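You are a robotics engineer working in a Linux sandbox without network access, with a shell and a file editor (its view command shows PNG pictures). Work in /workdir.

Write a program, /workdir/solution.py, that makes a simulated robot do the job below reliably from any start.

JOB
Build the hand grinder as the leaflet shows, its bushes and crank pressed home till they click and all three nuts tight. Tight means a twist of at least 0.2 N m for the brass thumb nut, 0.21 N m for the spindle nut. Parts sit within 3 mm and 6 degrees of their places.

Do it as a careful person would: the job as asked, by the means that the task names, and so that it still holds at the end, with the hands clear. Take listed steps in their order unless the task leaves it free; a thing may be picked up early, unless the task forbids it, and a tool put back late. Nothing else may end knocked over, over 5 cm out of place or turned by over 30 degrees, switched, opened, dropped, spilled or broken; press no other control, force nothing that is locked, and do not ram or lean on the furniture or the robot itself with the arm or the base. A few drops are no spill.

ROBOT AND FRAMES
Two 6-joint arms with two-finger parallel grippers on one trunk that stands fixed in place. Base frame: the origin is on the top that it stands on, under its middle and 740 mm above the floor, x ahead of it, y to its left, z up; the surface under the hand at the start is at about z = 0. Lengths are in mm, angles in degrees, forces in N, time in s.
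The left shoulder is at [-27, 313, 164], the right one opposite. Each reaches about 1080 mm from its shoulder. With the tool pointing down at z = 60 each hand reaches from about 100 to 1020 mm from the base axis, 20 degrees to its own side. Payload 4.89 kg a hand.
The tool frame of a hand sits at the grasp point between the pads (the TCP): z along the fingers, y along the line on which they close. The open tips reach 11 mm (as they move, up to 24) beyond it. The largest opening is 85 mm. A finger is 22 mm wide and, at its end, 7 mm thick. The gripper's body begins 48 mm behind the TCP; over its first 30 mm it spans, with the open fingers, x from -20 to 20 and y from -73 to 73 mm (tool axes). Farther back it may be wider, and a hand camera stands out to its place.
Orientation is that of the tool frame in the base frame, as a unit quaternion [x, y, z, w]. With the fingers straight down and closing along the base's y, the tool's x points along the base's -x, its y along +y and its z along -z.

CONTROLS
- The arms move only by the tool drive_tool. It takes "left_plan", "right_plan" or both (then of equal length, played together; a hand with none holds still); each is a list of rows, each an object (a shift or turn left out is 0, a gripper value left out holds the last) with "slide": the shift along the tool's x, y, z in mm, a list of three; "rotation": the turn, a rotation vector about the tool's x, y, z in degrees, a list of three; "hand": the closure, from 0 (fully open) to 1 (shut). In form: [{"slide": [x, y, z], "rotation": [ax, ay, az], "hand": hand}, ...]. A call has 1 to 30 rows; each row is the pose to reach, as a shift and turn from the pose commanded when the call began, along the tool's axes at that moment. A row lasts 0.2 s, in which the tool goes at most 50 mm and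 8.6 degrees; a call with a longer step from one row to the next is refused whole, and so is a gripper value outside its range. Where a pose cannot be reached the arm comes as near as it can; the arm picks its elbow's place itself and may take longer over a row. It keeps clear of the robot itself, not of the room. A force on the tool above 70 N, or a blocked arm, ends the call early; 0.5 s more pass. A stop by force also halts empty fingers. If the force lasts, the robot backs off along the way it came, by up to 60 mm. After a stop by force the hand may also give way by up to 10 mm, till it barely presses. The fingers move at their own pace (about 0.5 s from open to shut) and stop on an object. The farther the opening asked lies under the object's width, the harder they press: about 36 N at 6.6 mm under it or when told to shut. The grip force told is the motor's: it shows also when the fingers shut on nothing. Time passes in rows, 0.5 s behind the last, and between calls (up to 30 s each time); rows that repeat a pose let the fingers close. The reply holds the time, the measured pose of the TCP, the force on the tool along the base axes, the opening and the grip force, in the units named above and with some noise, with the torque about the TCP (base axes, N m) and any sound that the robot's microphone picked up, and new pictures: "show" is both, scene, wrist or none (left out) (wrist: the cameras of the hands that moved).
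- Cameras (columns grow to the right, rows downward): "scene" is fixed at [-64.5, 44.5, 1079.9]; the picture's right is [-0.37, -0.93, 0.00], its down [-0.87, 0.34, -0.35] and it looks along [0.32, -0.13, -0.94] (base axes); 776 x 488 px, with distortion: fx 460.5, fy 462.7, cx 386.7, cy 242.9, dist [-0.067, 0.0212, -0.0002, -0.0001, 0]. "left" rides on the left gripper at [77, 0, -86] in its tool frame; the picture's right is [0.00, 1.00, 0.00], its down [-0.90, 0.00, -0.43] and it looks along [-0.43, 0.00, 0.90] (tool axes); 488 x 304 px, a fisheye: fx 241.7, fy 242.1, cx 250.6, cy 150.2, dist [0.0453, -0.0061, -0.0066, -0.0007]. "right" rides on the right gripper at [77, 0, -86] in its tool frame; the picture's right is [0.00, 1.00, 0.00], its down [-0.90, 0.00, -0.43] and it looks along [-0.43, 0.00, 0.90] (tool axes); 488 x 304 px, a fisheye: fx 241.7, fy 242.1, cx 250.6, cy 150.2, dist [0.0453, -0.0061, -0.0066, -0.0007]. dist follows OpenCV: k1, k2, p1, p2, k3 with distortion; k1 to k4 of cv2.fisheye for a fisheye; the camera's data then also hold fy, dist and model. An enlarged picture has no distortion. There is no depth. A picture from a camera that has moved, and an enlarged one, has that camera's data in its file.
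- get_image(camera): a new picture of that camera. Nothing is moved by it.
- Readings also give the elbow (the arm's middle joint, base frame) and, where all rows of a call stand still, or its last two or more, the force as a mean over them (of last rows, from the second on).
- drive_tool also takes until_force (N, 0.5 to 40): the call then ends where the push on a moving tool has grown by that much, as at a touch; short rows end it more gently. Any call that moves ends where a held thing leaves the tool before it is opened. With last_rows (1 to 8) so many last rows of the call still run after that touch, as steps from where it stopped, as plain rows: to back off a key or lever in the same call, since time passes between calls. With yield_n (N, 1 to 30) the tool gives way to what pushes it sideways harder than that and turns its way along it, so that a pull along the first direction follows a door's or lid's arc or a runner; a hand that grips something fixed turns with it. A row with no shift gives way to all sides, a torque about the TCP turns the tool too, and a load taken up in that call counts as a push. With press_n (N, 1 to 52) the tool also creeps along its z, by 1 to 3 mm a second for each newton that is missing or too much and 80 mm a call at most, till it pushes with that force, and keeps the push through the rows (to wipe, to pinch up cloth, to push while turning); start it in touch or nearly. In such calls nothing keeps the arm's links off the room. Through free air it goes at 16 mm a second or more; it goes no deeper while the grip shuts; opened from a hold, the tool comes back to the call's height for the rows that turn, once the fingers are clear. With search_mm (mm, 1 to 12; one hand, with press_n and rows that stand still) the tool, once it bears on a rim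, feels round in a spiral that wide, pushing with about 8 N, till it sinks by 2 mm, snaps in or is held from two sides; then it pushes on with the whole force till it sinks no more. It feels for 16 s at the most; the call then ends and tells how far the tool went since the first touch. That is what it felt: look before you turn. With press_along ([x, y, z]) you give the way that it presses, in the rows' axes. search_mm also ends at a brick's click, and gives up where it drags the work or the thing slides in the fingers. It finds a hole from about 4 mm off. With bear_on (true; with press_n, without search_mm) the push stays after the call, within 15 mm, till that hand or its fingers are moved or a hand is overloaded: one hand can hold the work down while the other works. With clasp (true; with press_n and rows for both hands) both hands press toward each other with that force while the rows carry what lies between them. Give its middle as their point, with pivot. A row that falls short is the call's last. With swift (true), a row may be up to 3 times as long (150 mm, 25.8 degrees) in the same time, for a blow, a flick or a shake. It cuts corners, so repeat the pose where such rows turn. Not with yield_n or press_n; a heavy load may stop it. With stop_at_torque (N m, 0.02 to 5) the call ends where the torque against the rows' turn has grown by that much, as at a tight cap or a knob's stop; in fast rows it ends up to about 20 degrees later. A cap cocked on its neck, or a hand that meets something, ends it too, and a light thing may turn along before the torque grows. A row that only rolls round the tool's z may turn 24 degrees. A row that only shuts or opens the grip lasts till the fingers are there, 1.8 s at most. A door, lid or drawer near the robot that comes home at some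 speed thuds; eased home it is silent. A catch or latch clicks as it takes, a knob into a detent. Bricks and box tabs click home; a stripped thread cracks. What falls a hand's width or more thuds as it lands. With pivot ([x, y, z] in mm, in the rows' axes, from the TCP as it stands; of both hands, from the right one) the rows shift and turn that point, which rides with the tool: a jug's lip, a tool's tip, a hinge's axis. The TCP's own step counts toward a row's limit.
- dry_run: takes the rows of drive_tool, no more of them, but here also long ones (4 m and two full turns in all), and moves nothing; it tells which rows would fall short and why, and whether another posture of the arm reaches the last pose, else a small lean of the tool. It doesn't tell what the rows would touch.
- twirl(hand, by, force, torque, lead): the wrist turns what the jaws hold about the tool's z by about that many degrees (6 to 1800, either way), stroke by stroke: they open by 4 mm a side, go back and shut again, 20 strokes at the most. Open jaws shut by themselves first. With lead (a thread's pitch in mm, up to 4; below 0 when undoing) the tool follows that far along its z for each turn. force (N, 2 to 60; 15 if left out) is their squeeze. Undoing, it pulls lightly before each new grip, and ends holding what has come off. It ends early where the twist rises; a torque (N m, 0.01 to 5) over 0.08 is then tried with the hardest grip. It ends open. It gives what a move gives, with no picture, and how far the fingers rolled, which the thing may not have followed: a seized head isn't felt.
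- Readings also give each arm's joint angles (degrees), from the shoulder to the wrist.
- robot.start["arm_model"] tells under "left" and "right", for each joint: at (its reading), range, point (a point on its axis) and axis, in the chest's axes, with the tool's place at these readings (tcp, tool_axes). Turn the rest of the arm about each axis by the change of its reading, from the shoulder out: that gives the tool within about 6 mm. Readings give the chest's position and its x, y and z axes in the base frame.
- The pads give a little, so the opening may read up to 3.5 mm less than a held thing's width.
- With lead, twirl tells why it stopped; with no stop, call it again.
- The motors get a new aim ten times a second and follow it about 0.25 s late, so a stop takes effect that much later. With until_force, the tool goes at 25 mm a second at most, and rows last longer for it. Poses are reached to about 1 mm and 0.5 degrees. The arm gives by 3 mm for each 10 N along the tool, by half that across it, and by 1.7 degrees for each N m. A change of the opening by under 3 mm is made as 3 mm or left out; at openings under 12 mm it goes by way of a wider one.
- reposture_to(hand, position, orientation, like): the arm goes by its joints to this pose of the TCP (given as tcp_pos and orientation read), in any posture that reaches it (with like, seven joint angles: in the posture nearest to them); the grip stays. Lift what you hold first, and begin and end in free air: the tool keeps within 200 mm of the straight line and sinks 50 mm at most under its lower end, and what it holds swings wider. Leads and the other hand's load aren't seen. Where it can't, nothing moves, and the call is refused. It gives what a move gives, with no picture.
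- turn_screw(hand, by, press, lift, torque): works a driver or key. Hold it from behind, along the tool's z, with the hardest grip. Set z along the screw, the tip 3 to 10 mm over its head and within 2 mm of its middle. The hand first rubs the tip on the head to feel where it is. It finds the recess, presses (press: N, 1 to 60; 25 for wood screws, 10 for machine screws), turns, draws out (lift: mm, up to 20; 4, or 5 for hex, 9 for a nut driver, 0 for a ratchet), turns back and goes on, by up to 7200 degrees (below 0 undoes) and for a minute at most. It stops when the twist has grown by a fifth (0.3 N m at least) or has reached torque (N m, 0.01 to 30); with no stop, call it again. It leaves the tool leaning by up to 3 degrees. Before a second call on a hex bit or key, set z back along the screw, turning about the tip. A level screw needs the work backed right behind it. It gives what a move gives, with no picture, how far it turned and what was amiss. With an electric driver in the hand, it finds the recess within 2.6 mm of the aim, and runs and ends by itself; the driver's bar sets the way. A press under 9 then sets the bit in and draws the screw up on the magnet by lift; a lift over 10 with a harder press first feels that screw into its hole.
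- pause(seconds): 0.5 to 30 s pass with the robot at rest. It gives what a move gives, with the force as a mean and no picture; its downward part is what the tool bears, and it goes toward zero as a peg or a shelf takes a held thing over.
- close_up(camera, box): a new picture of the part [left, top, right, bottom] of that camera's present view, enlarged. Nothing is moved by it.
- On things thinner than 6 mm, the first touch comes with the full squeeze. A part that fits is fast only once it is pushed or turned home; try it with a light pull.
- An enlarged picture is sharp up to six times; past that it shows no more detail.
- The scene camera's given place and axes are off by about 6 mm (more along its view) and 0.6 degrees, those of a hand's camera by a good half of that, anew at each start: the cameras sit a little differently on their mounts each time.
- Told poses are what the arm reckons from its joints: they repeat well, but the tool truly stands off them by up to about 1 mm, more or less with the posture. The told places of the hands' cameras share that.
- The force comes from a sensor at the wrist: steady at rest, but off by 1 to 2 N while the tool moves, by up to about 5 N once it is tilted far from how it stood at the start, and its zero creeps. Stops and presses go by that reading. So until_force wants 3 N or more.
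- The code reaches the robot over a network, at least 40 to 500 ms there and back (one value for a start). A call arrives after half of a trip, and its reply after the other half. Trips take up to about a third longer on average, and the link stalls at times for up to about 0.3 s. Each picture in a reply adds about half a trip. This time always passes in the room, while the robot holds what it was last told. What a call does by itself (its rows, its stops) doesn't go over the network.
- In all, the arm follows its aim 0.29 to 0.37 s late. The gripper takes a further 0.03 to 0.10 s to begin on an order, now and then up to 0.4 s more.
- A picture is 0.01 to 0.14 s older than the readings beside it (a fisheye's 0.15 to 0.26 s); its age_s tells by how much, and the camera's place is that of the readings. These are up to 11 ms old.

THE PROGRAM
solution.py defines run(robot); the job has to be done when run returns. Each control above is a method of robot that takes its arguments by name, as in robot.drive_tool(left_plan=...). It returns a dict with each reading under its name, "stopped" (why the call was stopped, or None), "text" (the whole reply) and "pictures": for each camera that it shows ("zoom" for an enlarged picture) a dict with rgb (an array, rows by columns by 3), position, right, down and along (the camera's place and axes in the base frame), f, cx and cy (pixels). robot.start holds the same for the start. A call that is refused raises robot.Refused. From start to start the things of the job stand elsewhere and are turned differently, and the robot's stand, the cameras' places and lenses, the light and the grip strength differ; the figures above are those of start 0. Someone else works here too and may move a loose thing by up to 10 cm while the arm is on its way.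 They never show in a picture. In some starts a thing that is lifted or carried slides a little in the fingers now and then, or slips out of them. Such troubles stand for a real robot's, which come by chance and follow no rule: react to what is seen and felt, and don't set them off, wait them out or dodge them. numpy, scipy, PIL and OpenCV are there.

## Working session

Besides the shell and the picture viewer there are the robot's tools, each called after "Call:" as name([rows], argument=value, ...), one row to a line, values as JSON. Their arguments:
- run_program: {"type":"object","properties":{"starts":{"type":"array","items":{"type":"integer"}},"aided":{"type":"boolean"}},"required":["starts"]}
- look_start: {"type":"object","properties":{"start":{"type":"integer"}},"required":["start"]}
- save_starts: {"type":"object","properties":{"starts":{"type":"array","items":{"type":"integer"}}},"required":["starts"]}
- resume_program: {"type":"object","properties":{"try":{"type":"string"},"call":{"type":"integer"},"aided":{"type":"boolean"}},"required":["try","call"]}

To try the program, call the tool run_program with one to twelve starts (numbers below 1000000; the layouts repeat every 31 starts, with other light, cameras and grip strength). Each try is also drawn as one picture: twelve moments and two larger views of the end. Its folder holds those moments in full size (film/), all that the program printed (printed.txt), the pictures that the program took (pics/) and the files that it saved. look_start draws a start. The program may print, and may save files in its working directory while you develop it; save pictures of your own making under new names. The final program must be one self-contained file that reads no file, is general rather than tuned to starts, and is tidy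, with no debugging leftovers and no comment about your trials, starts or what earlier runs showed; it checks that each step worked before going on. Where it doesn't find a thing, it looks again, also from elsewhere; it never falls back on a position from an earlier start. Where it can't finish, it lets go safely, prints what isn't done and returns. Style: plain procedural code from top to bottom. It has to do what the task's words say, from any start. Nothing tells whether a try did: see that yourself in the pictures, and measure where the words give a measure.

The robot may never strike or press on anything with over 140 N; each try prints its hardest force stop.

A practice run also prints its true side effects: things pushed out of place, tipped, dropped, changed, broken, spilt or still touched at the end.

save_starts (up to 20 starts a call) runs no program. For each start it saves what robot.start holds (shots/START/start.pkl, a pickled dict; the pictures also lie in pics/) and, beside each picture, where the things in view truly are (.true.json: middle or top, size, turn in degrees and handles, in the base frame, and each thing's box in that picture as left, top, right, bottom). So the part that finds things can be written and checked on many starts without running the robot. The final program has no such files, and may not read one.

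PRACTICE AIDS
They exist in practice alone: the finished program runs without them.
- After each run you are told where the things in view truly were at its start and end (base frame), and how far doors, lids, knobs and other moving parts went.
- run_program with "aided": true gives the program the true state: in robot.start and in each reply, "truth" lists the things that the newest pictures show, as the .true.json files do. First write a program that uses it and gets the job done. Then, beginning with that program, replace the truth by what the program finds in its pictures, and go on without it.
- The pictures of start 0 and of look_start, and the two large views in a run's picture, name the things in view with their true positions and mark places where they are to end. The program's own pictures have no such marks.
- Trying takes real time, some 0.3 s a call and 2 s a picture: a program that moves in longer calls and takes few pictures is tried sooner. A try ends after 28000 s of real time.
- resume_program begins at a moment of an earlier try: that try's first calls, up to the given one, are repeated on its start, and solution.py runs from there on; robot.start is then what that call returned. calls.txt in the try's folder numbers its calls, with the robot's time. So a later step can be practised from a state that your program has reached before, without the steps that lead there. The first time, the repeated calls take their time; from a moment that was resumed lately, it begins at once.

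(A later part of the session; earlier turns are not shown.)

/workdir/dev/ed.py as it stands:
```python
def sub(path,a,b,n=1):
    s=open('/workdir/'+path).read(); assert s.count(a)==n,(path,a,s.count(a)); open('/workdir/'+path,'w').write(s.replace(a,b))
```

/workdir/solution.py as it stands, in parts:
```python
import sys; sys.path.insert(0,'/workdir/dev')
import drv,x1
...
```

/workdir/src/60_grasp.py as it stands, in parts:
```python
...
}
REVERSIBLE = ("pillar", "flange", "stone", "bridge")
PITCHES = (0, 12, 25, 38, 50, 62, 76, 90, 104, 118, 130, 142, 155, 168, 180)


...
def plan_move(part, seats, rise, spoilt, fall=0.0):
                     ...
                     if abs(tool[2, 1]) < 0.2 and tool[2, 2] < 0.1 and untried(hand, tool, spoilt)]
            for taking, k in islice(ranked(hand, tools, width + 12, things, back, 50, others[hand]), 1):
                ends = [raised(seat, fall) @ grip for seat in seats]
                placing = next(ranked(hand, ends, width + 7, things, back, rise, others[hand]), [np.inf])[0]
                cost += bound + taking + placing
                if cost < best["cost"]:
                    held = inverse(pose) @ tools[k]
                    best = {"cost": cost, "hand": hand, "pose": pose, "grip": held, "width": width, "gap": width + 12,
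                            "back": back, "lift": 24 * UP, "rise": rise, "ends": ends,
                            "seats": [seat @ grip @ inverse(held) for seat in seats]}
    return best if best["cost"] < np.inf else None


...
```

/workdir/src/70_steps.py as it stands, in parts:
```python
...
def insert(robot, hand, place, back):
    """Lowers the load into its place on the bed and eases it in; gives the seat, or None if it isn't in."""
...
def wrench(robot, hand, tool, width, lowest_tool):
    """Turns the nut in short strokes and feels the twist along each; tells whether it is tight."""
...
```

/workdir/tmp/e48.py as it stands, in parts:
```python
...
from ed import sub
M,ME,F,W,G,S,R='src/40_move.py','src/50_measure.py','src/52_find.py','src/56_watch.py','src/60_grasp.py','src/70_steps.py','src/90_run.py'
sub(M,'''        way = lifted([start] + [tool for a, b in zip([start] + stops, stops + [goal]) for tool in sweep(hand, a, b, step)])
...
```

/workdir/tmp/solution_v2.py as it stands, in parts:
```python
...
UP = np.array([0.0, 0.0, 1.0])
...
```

```bash
cd /workdir; python - <<'EOF'
import sys; sys.path.insert(0,'/workdir/dev')
from ed import sub
sub('src/60_grasp.py','REVERSIBLE = ("pillar", "flange", "stone", "bridge")\n','REVERSIBLE = ("pillar", "flange", "stone", "bridge")\nRACKED = ("pinion", "double gear", "drive gear", "pillar", "crank")  # they are lifted well clear of hole or peg\n')
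sub('src/60_grasp.py','''"back": back, "lift": 24 * UP, "rise": rise, "ends": ends,''','''"back": back, "lift": (46 if name in RACKED else 24) * UP, "rise": rise, "ends": ends,''')
EOF
cat src/*.py > tmp/solution_v3.py; awk 'length>120' tmp/solution_v3.py; python -m pyflakes tmp/solution_v3.py 2>&1 | head; python -c "import sys; sys.path.insert(0,'dev'); import lib"; diff tmp/solution_v2.py tmp/solution_v3.py | grep -c '^[<>]'
printf "import sys; sys.path.insert(0,'/workdir/dev')\nimport drv\ndef run(robot): drv.run(robot)\n" > solution.py; sed -n '/^def tighten(/,/^def build_in/p' src/70_steps.py | head -30
```

```text
python3.13: No module named pyflakes
131
def tighten(robot, part, seat):
    """Screws a nut down; tells whether it is tight in its place."""
    width, bed = HOLDS[part["name"]][0]["width"], named("bed")[0]
    grip, on_spindle = grip_pose(8, width, 0), part["name"] == "spindle nut"
    lowest_tool = (seat @ grip)[2, 3] - 0.5
    for squeeze in (15, 22, 29, 36):
        place = raised(bed["pose"] @ seat, max(part["pose"][2, 3] - seat[2, 3], 0))
        tools = [place @ frame(turn=(0, 0, yaw)) @ grip for yaw in ANY]
        hand, tool = stand_over(robot, tools, width + 8, standing(part), 24)
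        if height_over(robot, hand, part, seat) < np.inf:
            tool = frame(part["pose"][:3, 3] - place[:3, 3]) @ tool
        go_straight(robot, hand, tool, 5, until_force=8)
        tight = twirl_down(robot, hand, lowest_tool, squeeze) and not on_spindle
        tight = tight and wrench(robot, hand, frame((ARMS[hand]["tool"] - tool)[:3, 3]) @ tool, width, lowest_tool)
        let_go(robot, hand, max(width + 8, ARMS[hand]["gap"]), 40)
        if on_spindle and sits(robot, hand, part, seat, 12):
            hand, tight = tighten_held(robot, part, seat, grip, width), True
        if sits(robot, hand, part, seat, 2.5 if tight else 12) == tight:
            return tight
    if sits(robot, hand, part, seat, 4):
        raise Trouble(f"the {part['name']} doesn't get tight")
    return False


def build_in(part, seat):
```

Call:
run_program(starts=[177,179,180,181,182,184,183,185,157,168,211,210], aided=true)

```text
start 177: the program ran to its end; ended at 2318 s after 1093 calls; force stops 0; side effects: none; picture: runs/059_start177/film.png
truly, at the start (base frame, mm): grinder bed middle [311.0, -48.0, 49.0], turned -94.0 degrees; drive gear middle [355.0, 377.0, 46.0], turned 26.0 degrees; double gear middle [490.0, 256.0, 34.0], turned -150.0 degrees; pinion spindle middle [109.0, 118.0, 56.0], turned 67.0 degrees; spacer pillar middle [450.0, -260.0, 50.0], turned -87.0 degrees; spacer pillar middle [453.0, -315.0, 50.0], turned -87.0 degrees; bridge bar middle [420.0, -92.0, 5.0], turned -91.0 degrees; steel flange middle [52.0, -196.0, 4.0], turned -80.0 degrees; small grindstone middle [156.0, -101.0, 8.0], turned 101.0 degrees; steel flange middle [181.0, -231.0, 4.0], turned -103.0 degrees; tool rest middle [292.0, -217.0, 42.0], turned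 27.0 degrees; bronze bush middle [479.0, -109.0, 11.0], turned -40.0 degrees; bronze bush middle [190.0, 245.0, 11.0], turned 125.0 degrees; bronze bush middle [230.0, 166.0, 11.0], turned 164.0 degrees; brass thumb nut middle [257.0, -463.0, 7.0], turned -36.0 degrees; brass thumb nut middle [361.0, -248.0, 7.0], turned -177.0 degrees
truly, at the end (base frame, mm): grinder bed middle [310.0, -48.0, 49.0], turned -95.0 degrees; drive gear middle [323.0, -3.0, 66.0], turned 163.0 degrees; double gear middle [320.0, -49.0, 54.0], turned 42.0 degrees; pinion spindle middle [315.0, -95.0, 76.0], turned -154.0 degrees; spacer pillar middle [312.0, -140.0, 43.0], turned -121.0 degrees; spacer pillar middle [326.0, 43.0, 43.0], turned -31.0 degrees; bridge bar middle [319.0, -49.0, 76.0], turned -94.0 degrees; steel flange middle [315.0, -95.0, 111.0], turned 52.0 degrees; small grindstone middle [315.0, -95.0, 99.0], turned -157.0 degrees; tool rest middle [272.0, -91.0, 57.0], turned -94.0 degrees; bronze bush middle [323.0, -3.0, 27.0], turned 90.0 degrees; brass thumb nut middle [326.0, 43.0, 88.0], turned 0.0 degrees; brass thumb nut middle [312.0, -140.0, 88.0], turned 177.0 degrees; spindle nut middle [315.0, -95.0, 122.0], turned -115.0 degrees; hand crank middle [324.0, 16.0, 126.0], turned -94.0 degrees; peg block middle [456.0, -360.0, 18.0], turned -87.0 degrees
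The pinion isn't in its place yet.
DROP thumb nut(257.5,-463.6,23.7 t0.0 y-0)s0.93
The thumb nut has slipped out of the fingers.
The thumb nut isn't in its place yet.
The tool rest isn't in its place yet.
The grinder is built.
todo 0 robot 2318s real 2275s cpu 309s pics 196

start 179: the program ran to its end; ended at 2506 s after 1082 calls; force stops 0; side effects: none; picture: runs/059_start179/film.png
truly, at the start (base frame, mm): grinder bed middle [282.0, 293.0, 49.0], turned -89.0 degrees; drive gear middle [555.0, 456.0, 46.0], turned 75.0 degrees; double gear middle [298.0, 571.0, 34.0], turned -175.0 degrees; pinion spindle middle [189.0, 495.0, 56.0], turned -38.0 degrees; spacer pillar middle [457.0, -45.0, 50.0], turned -96.0 degrees; spacer pillar middle [451.0, -100.0, 50.0], turned -96.0 degrees; bridge bar middle [414.0, 117.0, 5.0], turned 118.0 degrees; steel flange middle [337.0, -229.0, 4.0], turned -105.0 degrees; small grindstone middle [250.0, -76.0, 8.0], turned 67.0 degrees; steel flange middle [613.0, -142.0, 4.0], turned 37.0 degrees; tool rest middle [124.0, -3.0, 42.0], turned -98.0 degrees; bronze bush middle [160.0, 175.0, 11.0], turned -64.0 degrees; bronze bush middle [98.0, 136.0, 11.0], turned 84.0 degrees; bronze bush middle [446.0, 263.0, 11.0], turned -66.0 degrees; brass thumb nut middle [368.0, -161.0, 7.0], turned -99.0 degrees; brass thumb nut middle [270.0, -169.0, 7.0], turned -34.0 degrees
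truly, at the end (base frame, mm): grinder bed middle [265.0, 285.0, 49.0], turned -101.0 degrees; drive gear middle [283.0, 329.0, 66.0], turned 110.0 degrees; double gear middle [274.0, 283.0, 54.0], turned -90.0 degrees; pinion spindle middle [265.0, 238.0, 76.0], turned 26.0 degrees; bridge bar middle [274.0, 283.0, 76.0], turned -101.0 degrees; small grindstone middle [265.0, 238.0, 99.0], turned -115.0 degrees; steel flange middle [265.0, 238.0, 111.0], turned 170.0 degrees; tool rest middle [223.0, 247.0, 57.0], turned -101.0 degrees; brass thumb nut middle [291.0, 374.0, 88.0], turned -86.0 degrees; brass thumb nut middle [257.0, 193.0, 88.0], turned -62.0 degrees; spindle nut middle [265.0, 238.0, 122.0], turned 61.0 degrees; hand crank middle [287.0, 348.0, 126.0], turned -104.0 degrees; battery cell middle [435.0, -615.0, 26.0], turned 90.0 degrees; battery cell middle [375.0, -615.0, 26.0], turned 90.0 degrees; battery cell middle [435.0, -670.0, 26.0], turned 90.0 degrees; battery cell middle [375.0, -670.0, 26.0], turned 90.0 degrees
DROP pinion(266.3,98.9,21.9 t0.2 y-75)s0.44
The pinion has slipped out of the fingers.
DROP bridge(304.3,103.1,25.5 t0.2 y-22)s0.83
The bridge has slipped out of the fingers.
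The bridge isn't in its place yet.
DROP thumb nut(395.2,53.2,22.1 t0.3 y10)s0.95
The thumb nut has slipped out of the fingers.
The thumb nut isn't in its place yet.
The grinder is built.
todo 0 robot 2506s real 2593s cpu 390s pics 186

start 180: the program ran to its end; ended at 2303 s after 1037 calls; force stops 0; side effects: none; picture: runs/059_start180/film.png
truly, at the start (base frame, mm): grinder bed middle [186.0, 0.0, 49.0], turned -90.0 degrees; drive gear middle [282.0, 290.0, 46.0], turned 16.0 degrees; double gear middle [-16.0, 203.0, 34.0], turned -132.0 degrees; pinion spindle middle [332.0, 120.0, 56.0], turned 170.0 degrees; spacer pillar middle [302.0, -216.0, 50.0], turned -119.0 degrees; spacer pillar middle [276.0, -265.0, 50.0], turned -119.0 degrees; bridge bar middle [355.0, -33.0, 5.0], turned -89.0 degrees; steel flange middle [397.0, -288.0, 4.0], turned -175.0 degrees; small grindstone middle [410.0, -417.0, 8.0], turned 135.0 degrees; steel flange middle [77.0, -84.0, 4.0], turned -82.0 degrees; tool rest middle [299.0, -41.0, 42.0], turned 147.0 degrees; bronze bush middle [54.0, 74.0, 11.0], turned 169.0 degrees; bronze bush middle [103.0, 145.0, 11.0], turned 115.0 degrees; bronze bush middle [173.0, 322.0, 11.0], turned 173.0 degrees; brass thumb nut middle [-3.0, -104.0, 7.0], turned -78.0 degrees; brass thumb nut middle [66.0, -208.0, 7.0], turned 30.0 degrees
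truly, at the end (base frame, mm): grinder bed middle [185.0, 0.0, 49.0], turned -90.0 degrees; drive gear middle [194.0, 46.0, 66.0], turned -129.0 degrees; double gear middle [194.0, 0.0, 54.0], turned 3.0 degrees; pinion spindle middle [193.0, -46.0, 76.0], turned -178.0 degrees; spacer pillar middle [193.0, -91.0, 43.0], turned -104.0 degrees; bridge bar middle [194.0, 0.0, 76.0], turned -90.0 degrees; steel flange middle [194.0, -46.0, 111.0], turned -85.0 degrees; small grindstone middle [193.0, -46.0, 99.0], turned -106.0 degrees; tool rest middle [149.0, -46.0, 57.0], turned 90.0 degrees; brass thumb nut middle [193.0, -92.0, 88.0], turned -128.0 degrees; brass thumb nut middle [194.0, 92.0, 88.0], turned 28.0 degrees; spindle nut middle [193.0, -46.0, 122.0], turned 71.0 degrees; hand crank middle [194.0, 66.0, 126.0], turned -91.0 degrees; plug block middle [280.0, 870.0, 12.0], turned -90.0 degrees; peg block middle [255.0, -304.0, 18.0], turned -119.0 degrees; regulator knob middle [155.0, 745.0, 10.0], turned -90.0 degrees
The double gear isn't in its place yet.
The grinder is built.
todo 0 robot 2303s real 2382s cpu 371s pics 211

start 181: the program ran to its end; ended at 2313 s after 901 calls; force stops 0; side effects: none; picture: runs/059_start181/film.png
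truly, at the start (base frame, mm): grinder bed middle [238.0, -28.0, 49.0], turned -85.0 degrees; drive gear middle [320.0, 413.0, 46.0], turned -96.0 degrees; double gear middle [269.0, 177.0, 31.0], turned -69.0 degrees; pinion spindle middle [165.0, 335.0, 56.0], turned -9.0 degrees; spacer pillar middle [376.0, -161.0, 50.0], turned -86.0 degrees; spacer pillar middle [379.0, -216.0, 50.0], turned -86.0 degrees; bridge bar middle [348.0, 2.0, 5.0], turned -87.0 degrees; steel flange middle [124.0, -30.0, 4.0], turned -165.0 degrees; small grindstone middle [85.0, -120.0, 8.0], turned -39.0 degrees; steel flange middle [588.0, -249.0, 4.0], turned 37.0 degrees; tool rest middle [409.0, -436.0, 42.0], turned -65.0 degrees; bronze bush middle [401.0, -43.0, 11.0], turned 65.0 degrees; bronze bush middle [542.0, 298.0, 11.0], turned -1.0 degrees; bronze bush middle [213.0, 179.0, 11.0], turned -100.0 degrees; brass thumb nut middle [216.0, -225.0, 7.0], turned -124.0 degrees; spindle nut middle [281.0, -267.0, 8.0], turned -34.0 degrees
truly, at the end (base frame, mm): grinder bed middle [237.0, -28.0, 49.0], turned -85.0 degrees; drive gear middle [242.0, 19.0, 66.0], turned 35.0 degrees; double gear middle [247.0, -27.0, 54.0], turned -48.0 degrees; pinion spindle middle [250.0, -73.0, 76.0], turned 108.0 degrees; spacer pillar middle [254.0, -119.0, 43.0], turned -66.0 degrees; bridge bar middle [246.0, -27.0, 76.0], turned -85.0 degrees; small grindstone middle [250.0, -73.0, 99.0], turned 88.0 degrees; steel flange middle [250.0, -73.0, 111.0], turned 164.0 degrees; tool rest middle [206.0, -76.0, 57.0], turned -85.0 degrees; brass thumb nut middle [254.0, -119.0, 88.0], turned -150.0 degrees; brass thumb nut middle [239.0, 65.0, 88.0], turned 120.0 degrees; spindle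 nut middle [250.0, -73.0, 122.0], turned 34.0 degrees; hand crank middle [241.0, 38.0, 126.0], turned -87.0 degrees; peg block middle [382.0, -261.0, 18.0], turned -86.0 degrees; gear block middle [353.0, 248.0, 12.0], turned -90.0 degrees; tape measure middle [600.0, -470.0, 33.0], turned -110.0 degrees
The tool rest isn't in its place yet.
The tool rest isn't in its place yet.
The grinder is built.
todo 0 robot 2313s real 2194s cpu 308s pics 157

start 182: the program ran to its end; ended at 1826 s after 839 calls; force stops 0; side effects: none; picture: runs/059_start182/film.png
truly, at the start (base frame, mm): grinder bed middle [89.0, -138.0, 49.0], turned 177.0 degrees; drive gear middle [282.0, 78.0, 46.0], turned 142.0 degrees; double gear middle [167.0, 134.0, 34.0], turned 92.0 degrees; pinion spindle middle [232.0, -246.0, 56.0], turned 47.0 degrees; spacer pillar middle [390.0, -300.0, 50.0], turned -90.0 degrees; spacer pillar middle [390.0, -355.0, 50.0], turned -90.0 degrees; bridge bar middle [384.0, -74.0, 5.0], turned -93.0 degrees; steel flange middle [302.0, -183.0, 4.0], turned -98.0 degrees; small grindstone middle [231.0, -388.0, 8.0], turned 60.0 degrees; steel flange middle [207.0, -535.0, 4.0], turned -15.0 degrees; tool rest middle [471.0, -485.0, 42.0], turned 26.0 degrees; bronze bush middle [168.0, 322.0, 11.0], turned 133.0 degrees; bronze bush middle [262.0, 240.0, 11.0], turned -151.0 degrees; bronze bush middle [206.0, -50.0, 11.0], turned 66.0 degrees; brass thumb nut middle [325.0, -127.0, 7.0], turned -113.0 degrees; brass thumb nut middle [367.0, -573.0, 7.0], turned 39.0 degrees
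truly, at the end (base frame, mm): grinder bed middle [89.0, -138.0, 49.0], turned 177.0 degrees; drive gear middle [135.0, -150.0, 66.0], turned 27.0 degrees; double gear middle [88.0, -148.0, 54.0], turned 114.0 degrees; pinion spindle middle [43.0, -145.0, 76.0], turned -15.0 degrees; spacer pillar middle [180.0, -152.0, 43.0], turned -134.0 degrees; bridge bar middle [89.0, -148.0, 76.0], turned 177.0 degrees; small grindstone middle [42.0, -145.0, 99.0], turned 31.0 degrees; steel flange middle [42.0, -145.0, 111.0], turned 60.0 degrees; tool rest middle [45.0, -101.0, 57.0], turned 177.0 degrees; bronze bush middle [43.0, -145.0, 27.0], turned 161.0 degrees; brass thumb nut middle [-3.0, -143.0, 88.0], turned -148.0 degrees; brass thumb nut middle [180.0, -152.0, 88.0], turned 141.0 degrees; spindle nut middle [43.0, -145.0, 122.0], turned 153.0 degrees; hand crank middle [154.0, -151.0, 126.0], turned 176.0 degrees; gear block middle [350.0, 170.0, 12.0], turned -90.0 degrees; link board middle [230.0, -965.0, 25.0], turned -90.0 degrees
The bush isn't in its place yet.
The pinion isn't in its place yet.
The grinder is built.
todo 0 robot 1826s real 2027s cpu 296s pics 147

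start 184: the program ran to its end; ended at 2268 s after 1079 calls; force stops 0; side effects: none; picture: runs/059_start184/film.png
truly, at the start (base frame, mm): grinder bed middle [286.0, 0.0, 49.0], turned -90.0 degrees; drive gear middle [124.0, 160.0, 46.0], turned 14.0 degrees; double gear middle [470.0, 248.0, 31.0], turned -174.0 degrees; pinion spindle middle [288.0, 191.0, 56.0], turned 157.0 degrees; spacer pillar middle [446.0, -157.0, 50.0], turned -95.0 degrees; spacer pillar middle [441.0, -212.0, 50.0], turned -95.0 degrees; bridge bar middle [429.0, -2.0, 5.0], turned -104.0 degrees; steel flange middle [332.0, -233.0, 4.0], turned 15.0 degrees; small grindstone middle [321.0, -406.0, 8.0], turned -18.0 degrees; steel flange middle [162.0, -179.0, 4.0], turned 161.0 degrees; tool rest middle [302.0, -163.0, 42.0], turned 153.0 degrees; bronze bush middle [173.0, -91.0, 11.0], turned 63.0 degrees; bronze bush middle [201.0, 63.0, 11.0], turned -116.0 degrees; bronze bush middle [528.0, 298.0, 11.0], turned -171.0 degrees; brass thumb nut middle [154.0, -363.0, 7.0], turned -103.0 degrees; brass thumb nut middle [198.0, 1.0, 7.0], turned -71.0 degrees
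truly, at the end (base frame, mm): grinder bed middle [285.0, 1.0, 49.0], turned -90.0 degrees; drive gear middle [294.0, 47.0, 66.0], turned -154.0 degrees; double gear middle [295.0, 0.0, 54.0], turned 62.0 degrees; pinion spindle middle [294.0, -45.0, 76.0], turned 126.0 degrees; spacer pillar middle [294.0, 92.0, 43.0], turned -62.0 degrees; spacer pillar middle [295.0, -91.0, 43.0], turned -64.0 degrees; bridge bar middle [295.0, 1.0, 76.0], turned -90.0 degrees; steel flange middle [294.0, -46.0, 111.0], turned 173.0 degrees; small grindstone middle [294.0, -46.0, 99.0], turned 90.0 degrees; tool rest middle [250.0, -46.0, 57.0], turned 90.0 degrees; brass thumb nut middle [294.0, 93.0, 88.0], turned -139.0 degrees; brass thumb nut middle [294.0, -91.0, 88.0], turned -151.0 degrees; spindle nut middle [294.0, -45.0, 122.0], turned -82.0 degrees; hand crank middle [295.0, 66.0, 126.0], turned -92.0 degrees; gear block middle [404.0, 266.0, 12.0], turned -93.0 degrees; peg block middle [437.0, -257.0, 18.0], turned -95.0 degrees
DROP thumb nut(198.9,0.6,23.8 t0.1 y-0)s0.92
The thumb nut has slipped out of the fingers.
The thumb nut isn't in its place yet.
The thumb nut isn't in its place yet.
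The thumb nut isn't in its place yet.
The thumb nut isn't in its place yet.
The thumb nut isn't in its place yet.
The thumb nut isn't in its place yet.
The thumb nut isn't in its place yet.
The thumb nut isn't in its place yet.
The thumb nut isn't in its place yet.
The grinder is built.
todo 0 robot 2268s real 2433s cpu 415s pics 193

start 183: the program ran to its end; ended at 2319 s after 923 calls; force stops 0; side effects: none; picture: runs/059_start183/film.png
truly, at the start (base frame, mm): grinder bed middle [276.0, -48.0, 49.0], turned -84.0 degrees; drive gear middle [540.0, 319.0, 46.0], turned -162.0 degrees; double gear middle [160.0, 283.0, 34.0], turned -130.0 degrees; pinion spindle middle [116.0, 77.0, 56.0], turned 111.0 degrees; spacer pillar middle [413.0, -221.0, 50.0], turned -87.0 degrees; spacer pillar middle [416.0, -276.0, 50.0], turned -87.0 degrees; bridge bar middle [432.0, 13.0, 5.0], turned -95.0 degrees; steel flange middle [385.0, -140.0, 4.0], turned -103.0 degrees; small grindstone middle [588.0, -337.0, 8.0], turned 102.0 degrees; steel flange middle [267.0, -214.0, 4.0], turned 13.0 degrees; tool rest middle [478.0, -152.0, 42.0], turned 11.0 degrees; bronze bush middle [476.0, 241.0, 11.0], turned 94.0 degrees; bronze bush middle [221.0, 109.0, 11.0], turned -32.0 degrees; bronze bush middle [265.0, 164.0, 11.0], turned -118.0 degrees; brass thumb nut middle [153.0, -81.0, 7.0], turned -19.0 degrees; brass thumb nut middle [191.0, -418.0, 7.0], turned 142.0 degrees
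truly, at the end (base frame, mm): grinder bed middle [275.0, -48.0, 49.0], turned -84.0 degrees; drive gear middle [279.0, -2.0, 66.0], turned 80.0 degrees; double gear middle [284.0, -48.0, 54.0], turned 85.0 degrees; pinion spindle middle [289.0, -93.0, 76.0], turned 15.0 degrees; spacer pillar middle [294.0, -139.0, 43.0], turned -132.0 degrees; bridge bar middle [285.0, -48.0, 76.0], turned -84.0 degrees; small grindstone middle [289.0, -93.0, 99.0], turned 54.0 degrees; steel flange middle [289.0, -93.0, 111.0], turned -125.0 degrees; tool rest middle [245.0, -98.0, 57.0], turned -84.0 degrees; brass thumb nut middle [294.0, -139.0, 88.0], turned -43.0 degrees; brass thumb nut middle [275.0, 44.0, 88.0], turned 176.0 degrees; spindle nut middle [289.0, -93.0, 122.0], turned -38.0 degrees; hand crank middle [278.0, 18.0, 126.0], turned -87.0 degrees; peg block middle [418.0, -321.0, 18.0], turned -87.0 degrees; gear block middle [400.0, 270.0, 12.0], turned -90.0 degrees
The double gear isn't in its place yet.
The grinder is built.
todo 0 robot 2319s real 2248s cpu 300s pics 171

start 185: the program ran to its end; ended at 2188 s after 1109 calls; force stops 0; side effects: none; picture: runs/059_start185/film.png
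truly, at the start (base frame, mm): grinder bed middle [314.0, -41.0, 49.0], turned -96.0 degrees; drive gear middle [330.0, 260.0, 46.0], turned 150.0 degrees; double gear middle [511.0, 222.0, 31.0], turned 7.0 degrees; pinion spindle middle [177.0, 37.0, 56.0], turned 51.0 degrees; spacer pillar middle [383.0, -222.0, 50.0], turned -84.0 degrees; spacer pillar middle [389.0, -277.0, 50.0], turned -84.0 degrees; bridge bar middle [445.0, -52.0, 5.0], turned -91.0 degrees; steel flange middle [417.0, -509.0, 4.0], turned 121.0 degrees; small grindstone middle [174.0, -244.0, 8.0], turned 75.0 degrees; steel flange middle [209.0, -45.0, 4.0], turned -83.0 degrees; tool rest middle [554.0, -437.0, 42.0], turned 159.0 degrees; bronze bush middle [211.0, 171.0, 11.0], turned 96.0 degrees; bronze bush middle [270.0, 161.0, 11.0], turned -68.0 degrees; bronze bush middle [355.0, 445.0, 11.0], turned 122.0 degrees; brass thumb nut middle [265.0, -392.0, 7.0], turned -177.0 degrees; brass thumb nut middle [208.0, -99.0, 7.0], turned -61.0 degrees
truly, at the end (base frame, mm): grinder bed middle [313.0, -41.0, 49.0], turned -97.0 degrees; drive gear middle [327.0, 4.0, 66.0], turned 43.0 degrees; double gear middle [323.0, -42.0, 54.0], turned -24.0 degrees; pinion spindle middle [317.0, -88.0, 76.0], turned -61.0 degrees; spacer pillar middle [311.0, -134.0, 43.0], turned -61.0 degrees; spacer pillar middle [333.0, 49.0, 43.0], turned -46.0 degrees; bridge bar middle [322.0, -42.0, 76.0], turned -97.0 degrees; steel flange middle [317.0, -88.0, 111.0], turned -136.0 degrees; small grindstone middle [317.0, -88.0, 99.0], turned -53.0 degrees; tool rest middle [273.0, -82.0, 57.0], turned 84.0 degrees; brass thumb nut middle [333.0, 49.0, 88.0], turned -158.0 degrees; brass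 thumb nut middle [312.0, -134.0, 88.0], turned -111.0 degrees; spindle nut middle [317.0, -88.0, 122.0], turned 37.0 degrees; hand crank middle [330.0, 23.0, 126.0], turned -97.0 degrees; peg block middle [394.0, -322.0, 18.0], turned -84.0 degrees; gear block middle [438.0, 228.0, 12.0], turned -86.0 degrees
DROP bush(318.2,-86.2,61.5 t0.4 y-21)s0.93
The bush has slipped out of the fingers.
The bush isn't in its place yet.
The bush isn't in its place yet.
DROP flange(356.1,-131.9,137.9 t0.1 y74)s0.79
The flange has slipped out of the fingers.
The flange isn't in its place yet.
The grinder is built.
todo 0 robot 2188s real 2498s cpu 342s pics 179

start 157: the program ran to its end; ended at 1668 s after 810 calls; force stops 0; side effects: none; picture: runs/059_start157/film.png
truly, at the start (base frame, mm): grinder bed middle [312.0, -564.0, 49.0], turned -87.0 degrees; drive gear middle [393.0, -376.0, 46.0], turned 65.0 degrees; double gear middle [188.0, -303.0, 34.0], turned -67.0 degrees; pinion spindle middle [214.0, -588.0, 56.0], turned 91.0 degrees; spacer pillar middle [435.0, -747.0, 50.0], turned -89.0 degrees; spacer pillar middle [436.0, -802.0, 50.0], turned -89.0 degrees; bridge bar middle [442.0, -596.0, 5.0], turned 112.0 degrees; steel flange middle [342.0, -723.0, 4.0], turned -161.0 degrees; small grindstone middle [314.0, -890.0, 8.0], turned -178.0 degrees; steel flange middle [130.0, -661.0, 4.0], turned -29.0 degrees; tool rest middle [327.0, -1045.0, 42.0], turned -123.0 degrees; bronze bush middle [453.0, -282.0, 11.0], turned 79.0 degrees; bronze bush middle [134.0, -142.0, 11.0], turned 121.0 degrees; bronze bush middle [135.0, -542.0, 11.0], turned 66.0 degrees; brass thumb nut middle [246.0, -719.0, 7.0], turned -97.0 degrees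; brass thumb nut middle [310.0, -808.0, 7.0], turned 63.0 degrees
truly, at the end (base frame, mm): grinder bed middle [312.0, -564.0, 49.0], turned -87.0 degrees; drive gear middle [318.0, -517.0, 66.0], turned -47.0 degrees; double gear middle [321.0, -563.0, 54.0], turned 57.0 degrees; pinion spindle middle [323.0, -609.0, 76.0], turned -85.0 degrees; spacer pillar middle [316.0, -471.0, 43.0], turned -72.0 degrees; spacer pillar middle [325.0, -655.0, 43.0], turned -86.0 degrees; bridge bar middle [321.0, -563.0, 76.0], turned 93.0 degrees; steel flange middle [323.0, -609.0, 87.0], turned -51.0 degrees; small grindstone middle [323.0, -609.0, 99.0], turned -7.0 degrees; steel flange middle [323.0, -609.0, 111.0], turned 156.0 degrees; tool rest middle [279.0, -612.0, 57.0], turned -87.0 degrees; bronze bush middle [321.0, -563.0, 27.0], turned 22.0 degrees; bronze bush middle [318.0, -517.0, 27.0], turned 19.0 degrees; brass thumb nut middle [326.0, -655.0, 88.0], turned -94.0 degrees; brass thumb nut middle [316.0, -471.0, 88.0], turned 67.0 degrees; spindle nut middle [323.0, -609.0, 122.0], turned -76.0 degrees
The double gear isn't in its place yet.
The double gear isn't in its place yet.
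The grinder is built.
todo 0 robot 1668s real 1806s cpu 219s pics 140

start 168: the program ran to its end; ended at 2506 s after 1007 calls; force stops 0; side effects: none; picture: runs/059_start168/film.png
truly, at the start (base frame, mm): grinder bed middle [193.0, -187.0, 49.0], turned -100.0 degrees; drive gear middle [200.0, 99.0, 46.0], turned 42.0 degrees; double gear middle [340.0, 412.0, 31.0], turned 138.0 degrees; pinion spindle middle [158.0, 177.0, 12.0], turned 56.0 degrees; spacer pillar middle [462.0, -226.0, 50.0], turned -98.0 degrees; spacer pillar middle [454.0, -280.0, 50.0], turned -98.0 degrees; bridge bar middle [395.0, 14.0, 5.0], turned 120.0 degrees; steel flange middle [301.0, -497.0, 4.0], turned -42.0 degrees; small grindstone middle [337.0, -394.0, 8.0], turned -67.0 degrees; steel flange middle [628.0, -415.0, 4.0], turned -71.0 degrees; tool rest middle [473.0, -508.0, 42.0], turned -18.0 degrees; bronze bush middle [233.0, 274.0, 11.0], turned -87.0 degrees; bronze bush middle [295.0, -60.0, 11.0], turned -77.0 degrees; bronze bush middle [435.0, 255.0, 11.0], turned 83.0 degrees; brass thumb nut middle [440.0, -162.0, 7.0], turned -136.0 degrees; brass thumb nut middle [352.0, -282.0, 7.0], turned 8.0 degrees
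truly, at the end (base frame, mm): grinder bed middle [222.0, -168.0, 49.0], turned -86.0 degrees; drive gear middle [228.0, -121.0, 66.0], turned -18.0 degrees; double gear middle [231.0, -167.0, 54.0], turned 46.0 degrees; pinion spindle middle [234.0, -213.0, 76.0], turned 123.0 degrees; spacer pillar middle [225.0, -75.0, 43.0], turned -50.0 degrees; bridge bar middle [231.0, -167.0, 76.0], turned 94.0 degrees; steel flange middle [234.0, -213.0, 87.0], turned -26.0 degrees; small grindstone middle [234.0, -213.0, 99.0], turned -96.0 degrees; steel flange middle [234.0, -213.0, 111.0], turned -145.0 degrees; tool rest middle [190.0, -216.0, 57.0], turned 94.0 degrees; brass thumb nut middle [225.0, -75.0, 88.0], turned -132.0 degrees; brass thumb nut middle [237.0, -259.0, 88.0], turned 13.0 degrees; spindle nut middle [234.0, -213.0, 122.0], turned 60.0 degrees; hand crank middle [227.0, -102.0, 126.0], turned -88.0 degrees; gear block middle [358.0, 256.0, 12.0], turned -94.0 degrees
The grinder is built.
todo 0 robot 2506s real 2389s cpu 292s pics 150

start 211: the program ran to its end; ended at 2260 s after 1064 calls; force stops 0; side effects: none; picture: runs/059_start211/film.png
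truly, at the start (base frame, mm): grinder bed middle [186.0, 0.0, 49.0], turned -90.0 degrees; drive gear middle [282.0, 290.0, 46.0], turned 16.0 degrees; double gear middle [-16.0, 203.0, 34.0], turned -132.0 degrees; pinion spindle middle [332.0, 120.0, 56.0], turned 170.0 degrees; spacer pillar middle [302.0, -216.0, 50.0], turned -119.0 degrees; spacer pillar middle [276.0, -265.0, 50.0], turned -119.0 degrees; bridge bar middle [355.0, -33.0, 5.0], turned -89.0 degrees; steel flange middle [397.0, -288.0, 4.0], turned -175.0 degrees; small grindstone middle [410.0, -417.0, 8.0], turned 135.0 degrees; steel flange middle [77.0, -84.0, 4.0], turned -82.0 degrees; tool rest middle [299.0, -41.0, 42.0], turned 147.0 degrees; bronze bush middle [54.0, 74.0, 11.0], turned 169.0 degrees; bronze bush middle [103.0, 145.0, 11.0], turned 115.0 degrees; bronze bush middle [173.0, 322.0, 11.0], turned 173.0 degrees; brass thumb nut middle [-3.0, -104.0, 7.0], turned -78.0 degrees; brass thumb nut middle [66.0, -208.0, 7.0], turned 30.0 degrees
truly, at the end (base frame, mm): grinder bed middle [185.0, 0.0, 49.0], turned -90.0 degrees; drive gear middle [194.0, 47.0, 66.0], turned -84.0 degrees; double gear middle [194.0, 0.0, 54.0], turned -98.0 degrees; pinion spindle middle [194.0, -46.0, 76.0], turned 28.0 degrees; spacer pillar middle [195.0, -92.0, 43.0], turned -104.0 degrees; spacer pillar middle [194.0, 92.0, 43.0], turned -75.0 degrees; bridge bar middle [194.0, 0.0, 76.0], turned -90.0 degrees; steel flange middle [194.0, -45.0, 111.0], turned 126.0 degrees; small grindstone middle [194.0, -45.0, 99.0], turned 121.0 degrees; tool rest middle [151.0, -46.0, 57.0], turned 91.0 degrees; brass thumb nut middle [194.0, -92.0, 88.0], turned -124.0 degrees; brass thumb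 nut middle [194.0, 92.0, 88.0], turned 28.0 degrees; spindle nut middle [194.0, -46.0, 122.0], turned -77.0 degrees; hand crank middle [194.0, 66.0, 126.0], turned -91.0 degrees; gear block middle [331.0, 290.0, 12.0], turned -104.0 degrees; peg block middle [255.0, -304.0, 18.0], turned -119.0 degrees
The bush isn't in its place yet.
The bush isn't in its place yet.
The crank isn't in its place yet.
The crank isn't in its place yet.
The grinder is built.
todo 0 robot 2260s real 2464s cpu 373s pics 175

start 210: the program ran to its end; ended at 2530 s after 1231 calls; force stops 0; side effects: none; picture: runs/059_start210/film.png
truly, at the start (base frame, mm): grinder bed middle [282.0, 293.0, 49.0], turned -89.0 degrees; drive gear middle [555.0, 456.0, 46.0], turned 75.0 degrees; double gear middle [298.0, 571.0, 34.0], turned -175.0 degrees; pinion spindle middle [189.0, 495.0, 56.0], turned -38.0 degrees; spacer pillar middle [457.0, -45.0, 50.0], turned -96.0 degrees; spacer pillar middle [451.0, -100.0, 50.0], turned -96.0 degrees; bridge bar middle [414.0, 117.0, 5.0], turned 118.0 degrees; steel flange middle [337.0, -229.0, 4.0], turned -105.0 degrees; small grindstone middle [250.0, -76.0, 8.0], turned 67.0 degrees; steel flange middle [613.0, -142.0, 4.0], turned 37.0 degrees; tool rest middle [124.0, -3.0, 42.0], turned -98.0 degrees; bronze bush middle [160.0, 175.0, 11.0], turned -64.0 degrees; bronze bush middle [98.0, 136.0, 11.0], turned 84.0 degrees; bronze bush middle [446.0, 263.0, 11.0], turned -66.0 degrees; brass thumb nut middle [368.0, -161.0, 7.0], turned -99.0 degrees; brass thumb nut middle [270.0, -169.0, 7.0], turned -34.0 degrees
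truly, at the end (base frame, mm): grinder bed middle [264.0, 289.0, 49.0], turned -102.0 degrees; drive gear middle [282.0, 332.0, 66.0], turned 40.0 degrees; double gear middle [273.0, 287.0, 54.0], turned 67.0 degrees; pinion spindle middle [263.0, 242.0, 76.0], turned 101.0 degrees; spacer pillar middle [254.0, 196.0, 43.0], turned -108.0 degrees; spacer pillar middle [291.0, 377.0, 43.0], turned -63.0 degrees; bridge bar middle [272.0, 287.0, 76.0], turned -102.0 degrees; small grindstone middle [263.0, 242.0, 99.0], turned -56.0 degrees; steel flange middle [263.0, 242.0, 111.0], turned -173.0 degrees; tool rest middle [220.0, 251.0, 57.0], turned -102.0 degrees; brass thumb nut middle [291.0, 377.0, 88.0], turned -46.0 degrees; brass thumb nut middle [254.0, 197.0, 88.0], turned 39.0 degrees; spindle nut middle [263.0, 242.0, 122.0], turned -14.0 degrees; hand crank middle [286.0, 351.0, 126.0], turned -101.0 degrees; peg block middle [446.0, -145.0, 18.0], turned -96.0 degrees
The bush isn't in its place yet.
DROP bush(176.2,270.6,28.3 t0.9 y2)s0.88
The bush has slipped out of the fingers.
The bush isn't in its place yet.
DROP thumb nut(304.9,-54.2,21.9 t0.3 y18)s0.93
The thumb nut has slipped out of the fingers.
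The thumb nut isn't in its place yet.
DROP thumb nut(236.7,19.5,22.2 t0.1 y33)s0.93
The thumb nut has slipped out of the fingers.
The thumb nut isn't in its place yet.
The flange isn't in its place yet.
The grinder is built.
todo 0 robot 2530s real 2534s cpu 384s pics 219
```

```bash
cd /workdir; python dev/odd.py runs/059_* 2>/dev/null | cut -c1-330 | head -70; cat dev/odd.py | head -30
```

```text
== runs/059_start157
"""Only the steps with something unusual."""
import sys,subprocess,re
for l in subprocess.run(['python','/workdir/dev/lg.py',*sys.argv[1:]],capture_output=True,text=True).stdout.split('\n'):
    l=re.sub(r'\[#\d+ (survey|look_at_feet[^\]]*)\] ','',l); l=re.sub(r'(W-?[\d.]+ ){4,}(?=W)','W.. ',l); l=re.sub(r'(?<= )(\.\d\d ){3,}','... ',l); l=re.sub(r'\[#\d+ (hold_stone|wrench\(\w+)-> True *\] ','',l)
    if l.startswith('==') or re.search(r'CF|NOPLAN|FAIL|LEANT|STOP|\[#|dry|!\d|SIDE|hinf|CRACK|relay|rf([3-9]|\d\d)|/([4-9]|\d\d) |Trace',l): print(l[:430])
```

```bash
cd /workdir; cat > dev/wr.py <<'EOF'
import sys,re,glob
for r in sys.argv[1:]:
    out=[];T=[];tw=''
    for l in open(r+'/log.txt'):
        if ' twirl ' in l: tw+='R' if 'rose' in l else 's' if 'stopped' in l else '.'
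        if "'stroke'" in l: T.append(float(re.search(r"T=\[.*?, .*?, (.*?)\]",l)[1]))
        if 'twirl_down' in l and 'False' in l: tw+='WANDER'
        if ' wrench(' in l: out.append(f"{tw} n{len(T)} max{max(T or [0]):.2f} {'ok' if '-> True' in l else 'FAIL'}"); T=[];tw=''
    print(r[-8:],' | '.join(out), '  wall',re.findall(r"wall\((\d+)",open(r+'/log.txt').read()))
EOF
python dev/wr.py runs/059_*; grep -c "leant" runs/059_*/log.txt | tr '\n' ' '
```

```text
start157 ...R n7 max0.38 ok | .... n40 max0.28 ok | ..... n11 max0.32 ok   wall ['748']
start168 ... n79 max0.24 ok | .... n29 max0.28 ok | .... n14 max0.25 ok   wall ['740', '748']
start177 .... n6 max0.35 ok | ...R n5 max0.43 ok | ..... n11 max0.30 ok   wall ['748']
start179 ...R n9 max0.29 ok | ...R n8 max0.34 ok | .... n21 max0.32 ok   wall ['748', '748']
start180 ...R n3 max0.40 ok | ...R n1 max0.47 ok | ..... n9 max0.34 ok   wall ['648', '644']
start181 ...R n9 max0.33 ok | .... n7 max0.33 ok | ..... n13 max0.32 ok   wall ['704', '696']
start182 ...R n10 max0.34 ok | ....R n7 max0.32 ok | ..... n13 max0.30 ok   wall ['696']
start183 ...R n10 max0.32 ok | ...R n8 max0.31 ok | .... n25 max0.27 ok   wall ['748']
start184 ...R n1 max0.40 ok | ....R n4 max0.49 ok | ..... n10 max0.36 ok   wall ['744']
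start185 .... n28 max0.30 ok | .... n36 max0.35 ok | .... n40 max0.34 ok   wall ['752']
start210 ...R n2 max0.33 ok | .... n36 max0.38 ok | ....s n11 max0.30 ok   wall ['748', '748']
start211 ...R n7 max0.26 ok | ... n71 max0.35 ok | ..... n13 max0.22 ok   wall ['648', '648']
runs/059_start157/log.txt:0 runs/059_start168/log.txt:0 runs/059_start177/log.txt:0 runs/059_start179/log.txt:0 runs/059_start180/log.txt:0 runs/059_start181/log.txt:0 runs/059_start182/log.txt:0 runs/059_start183/log.txt:0 runs/059_start184/log.txt:0 runs/059_start185/log.txt:0 runs/059_start210/log.txt:0 runs/059_start211/log.txt:1 
```

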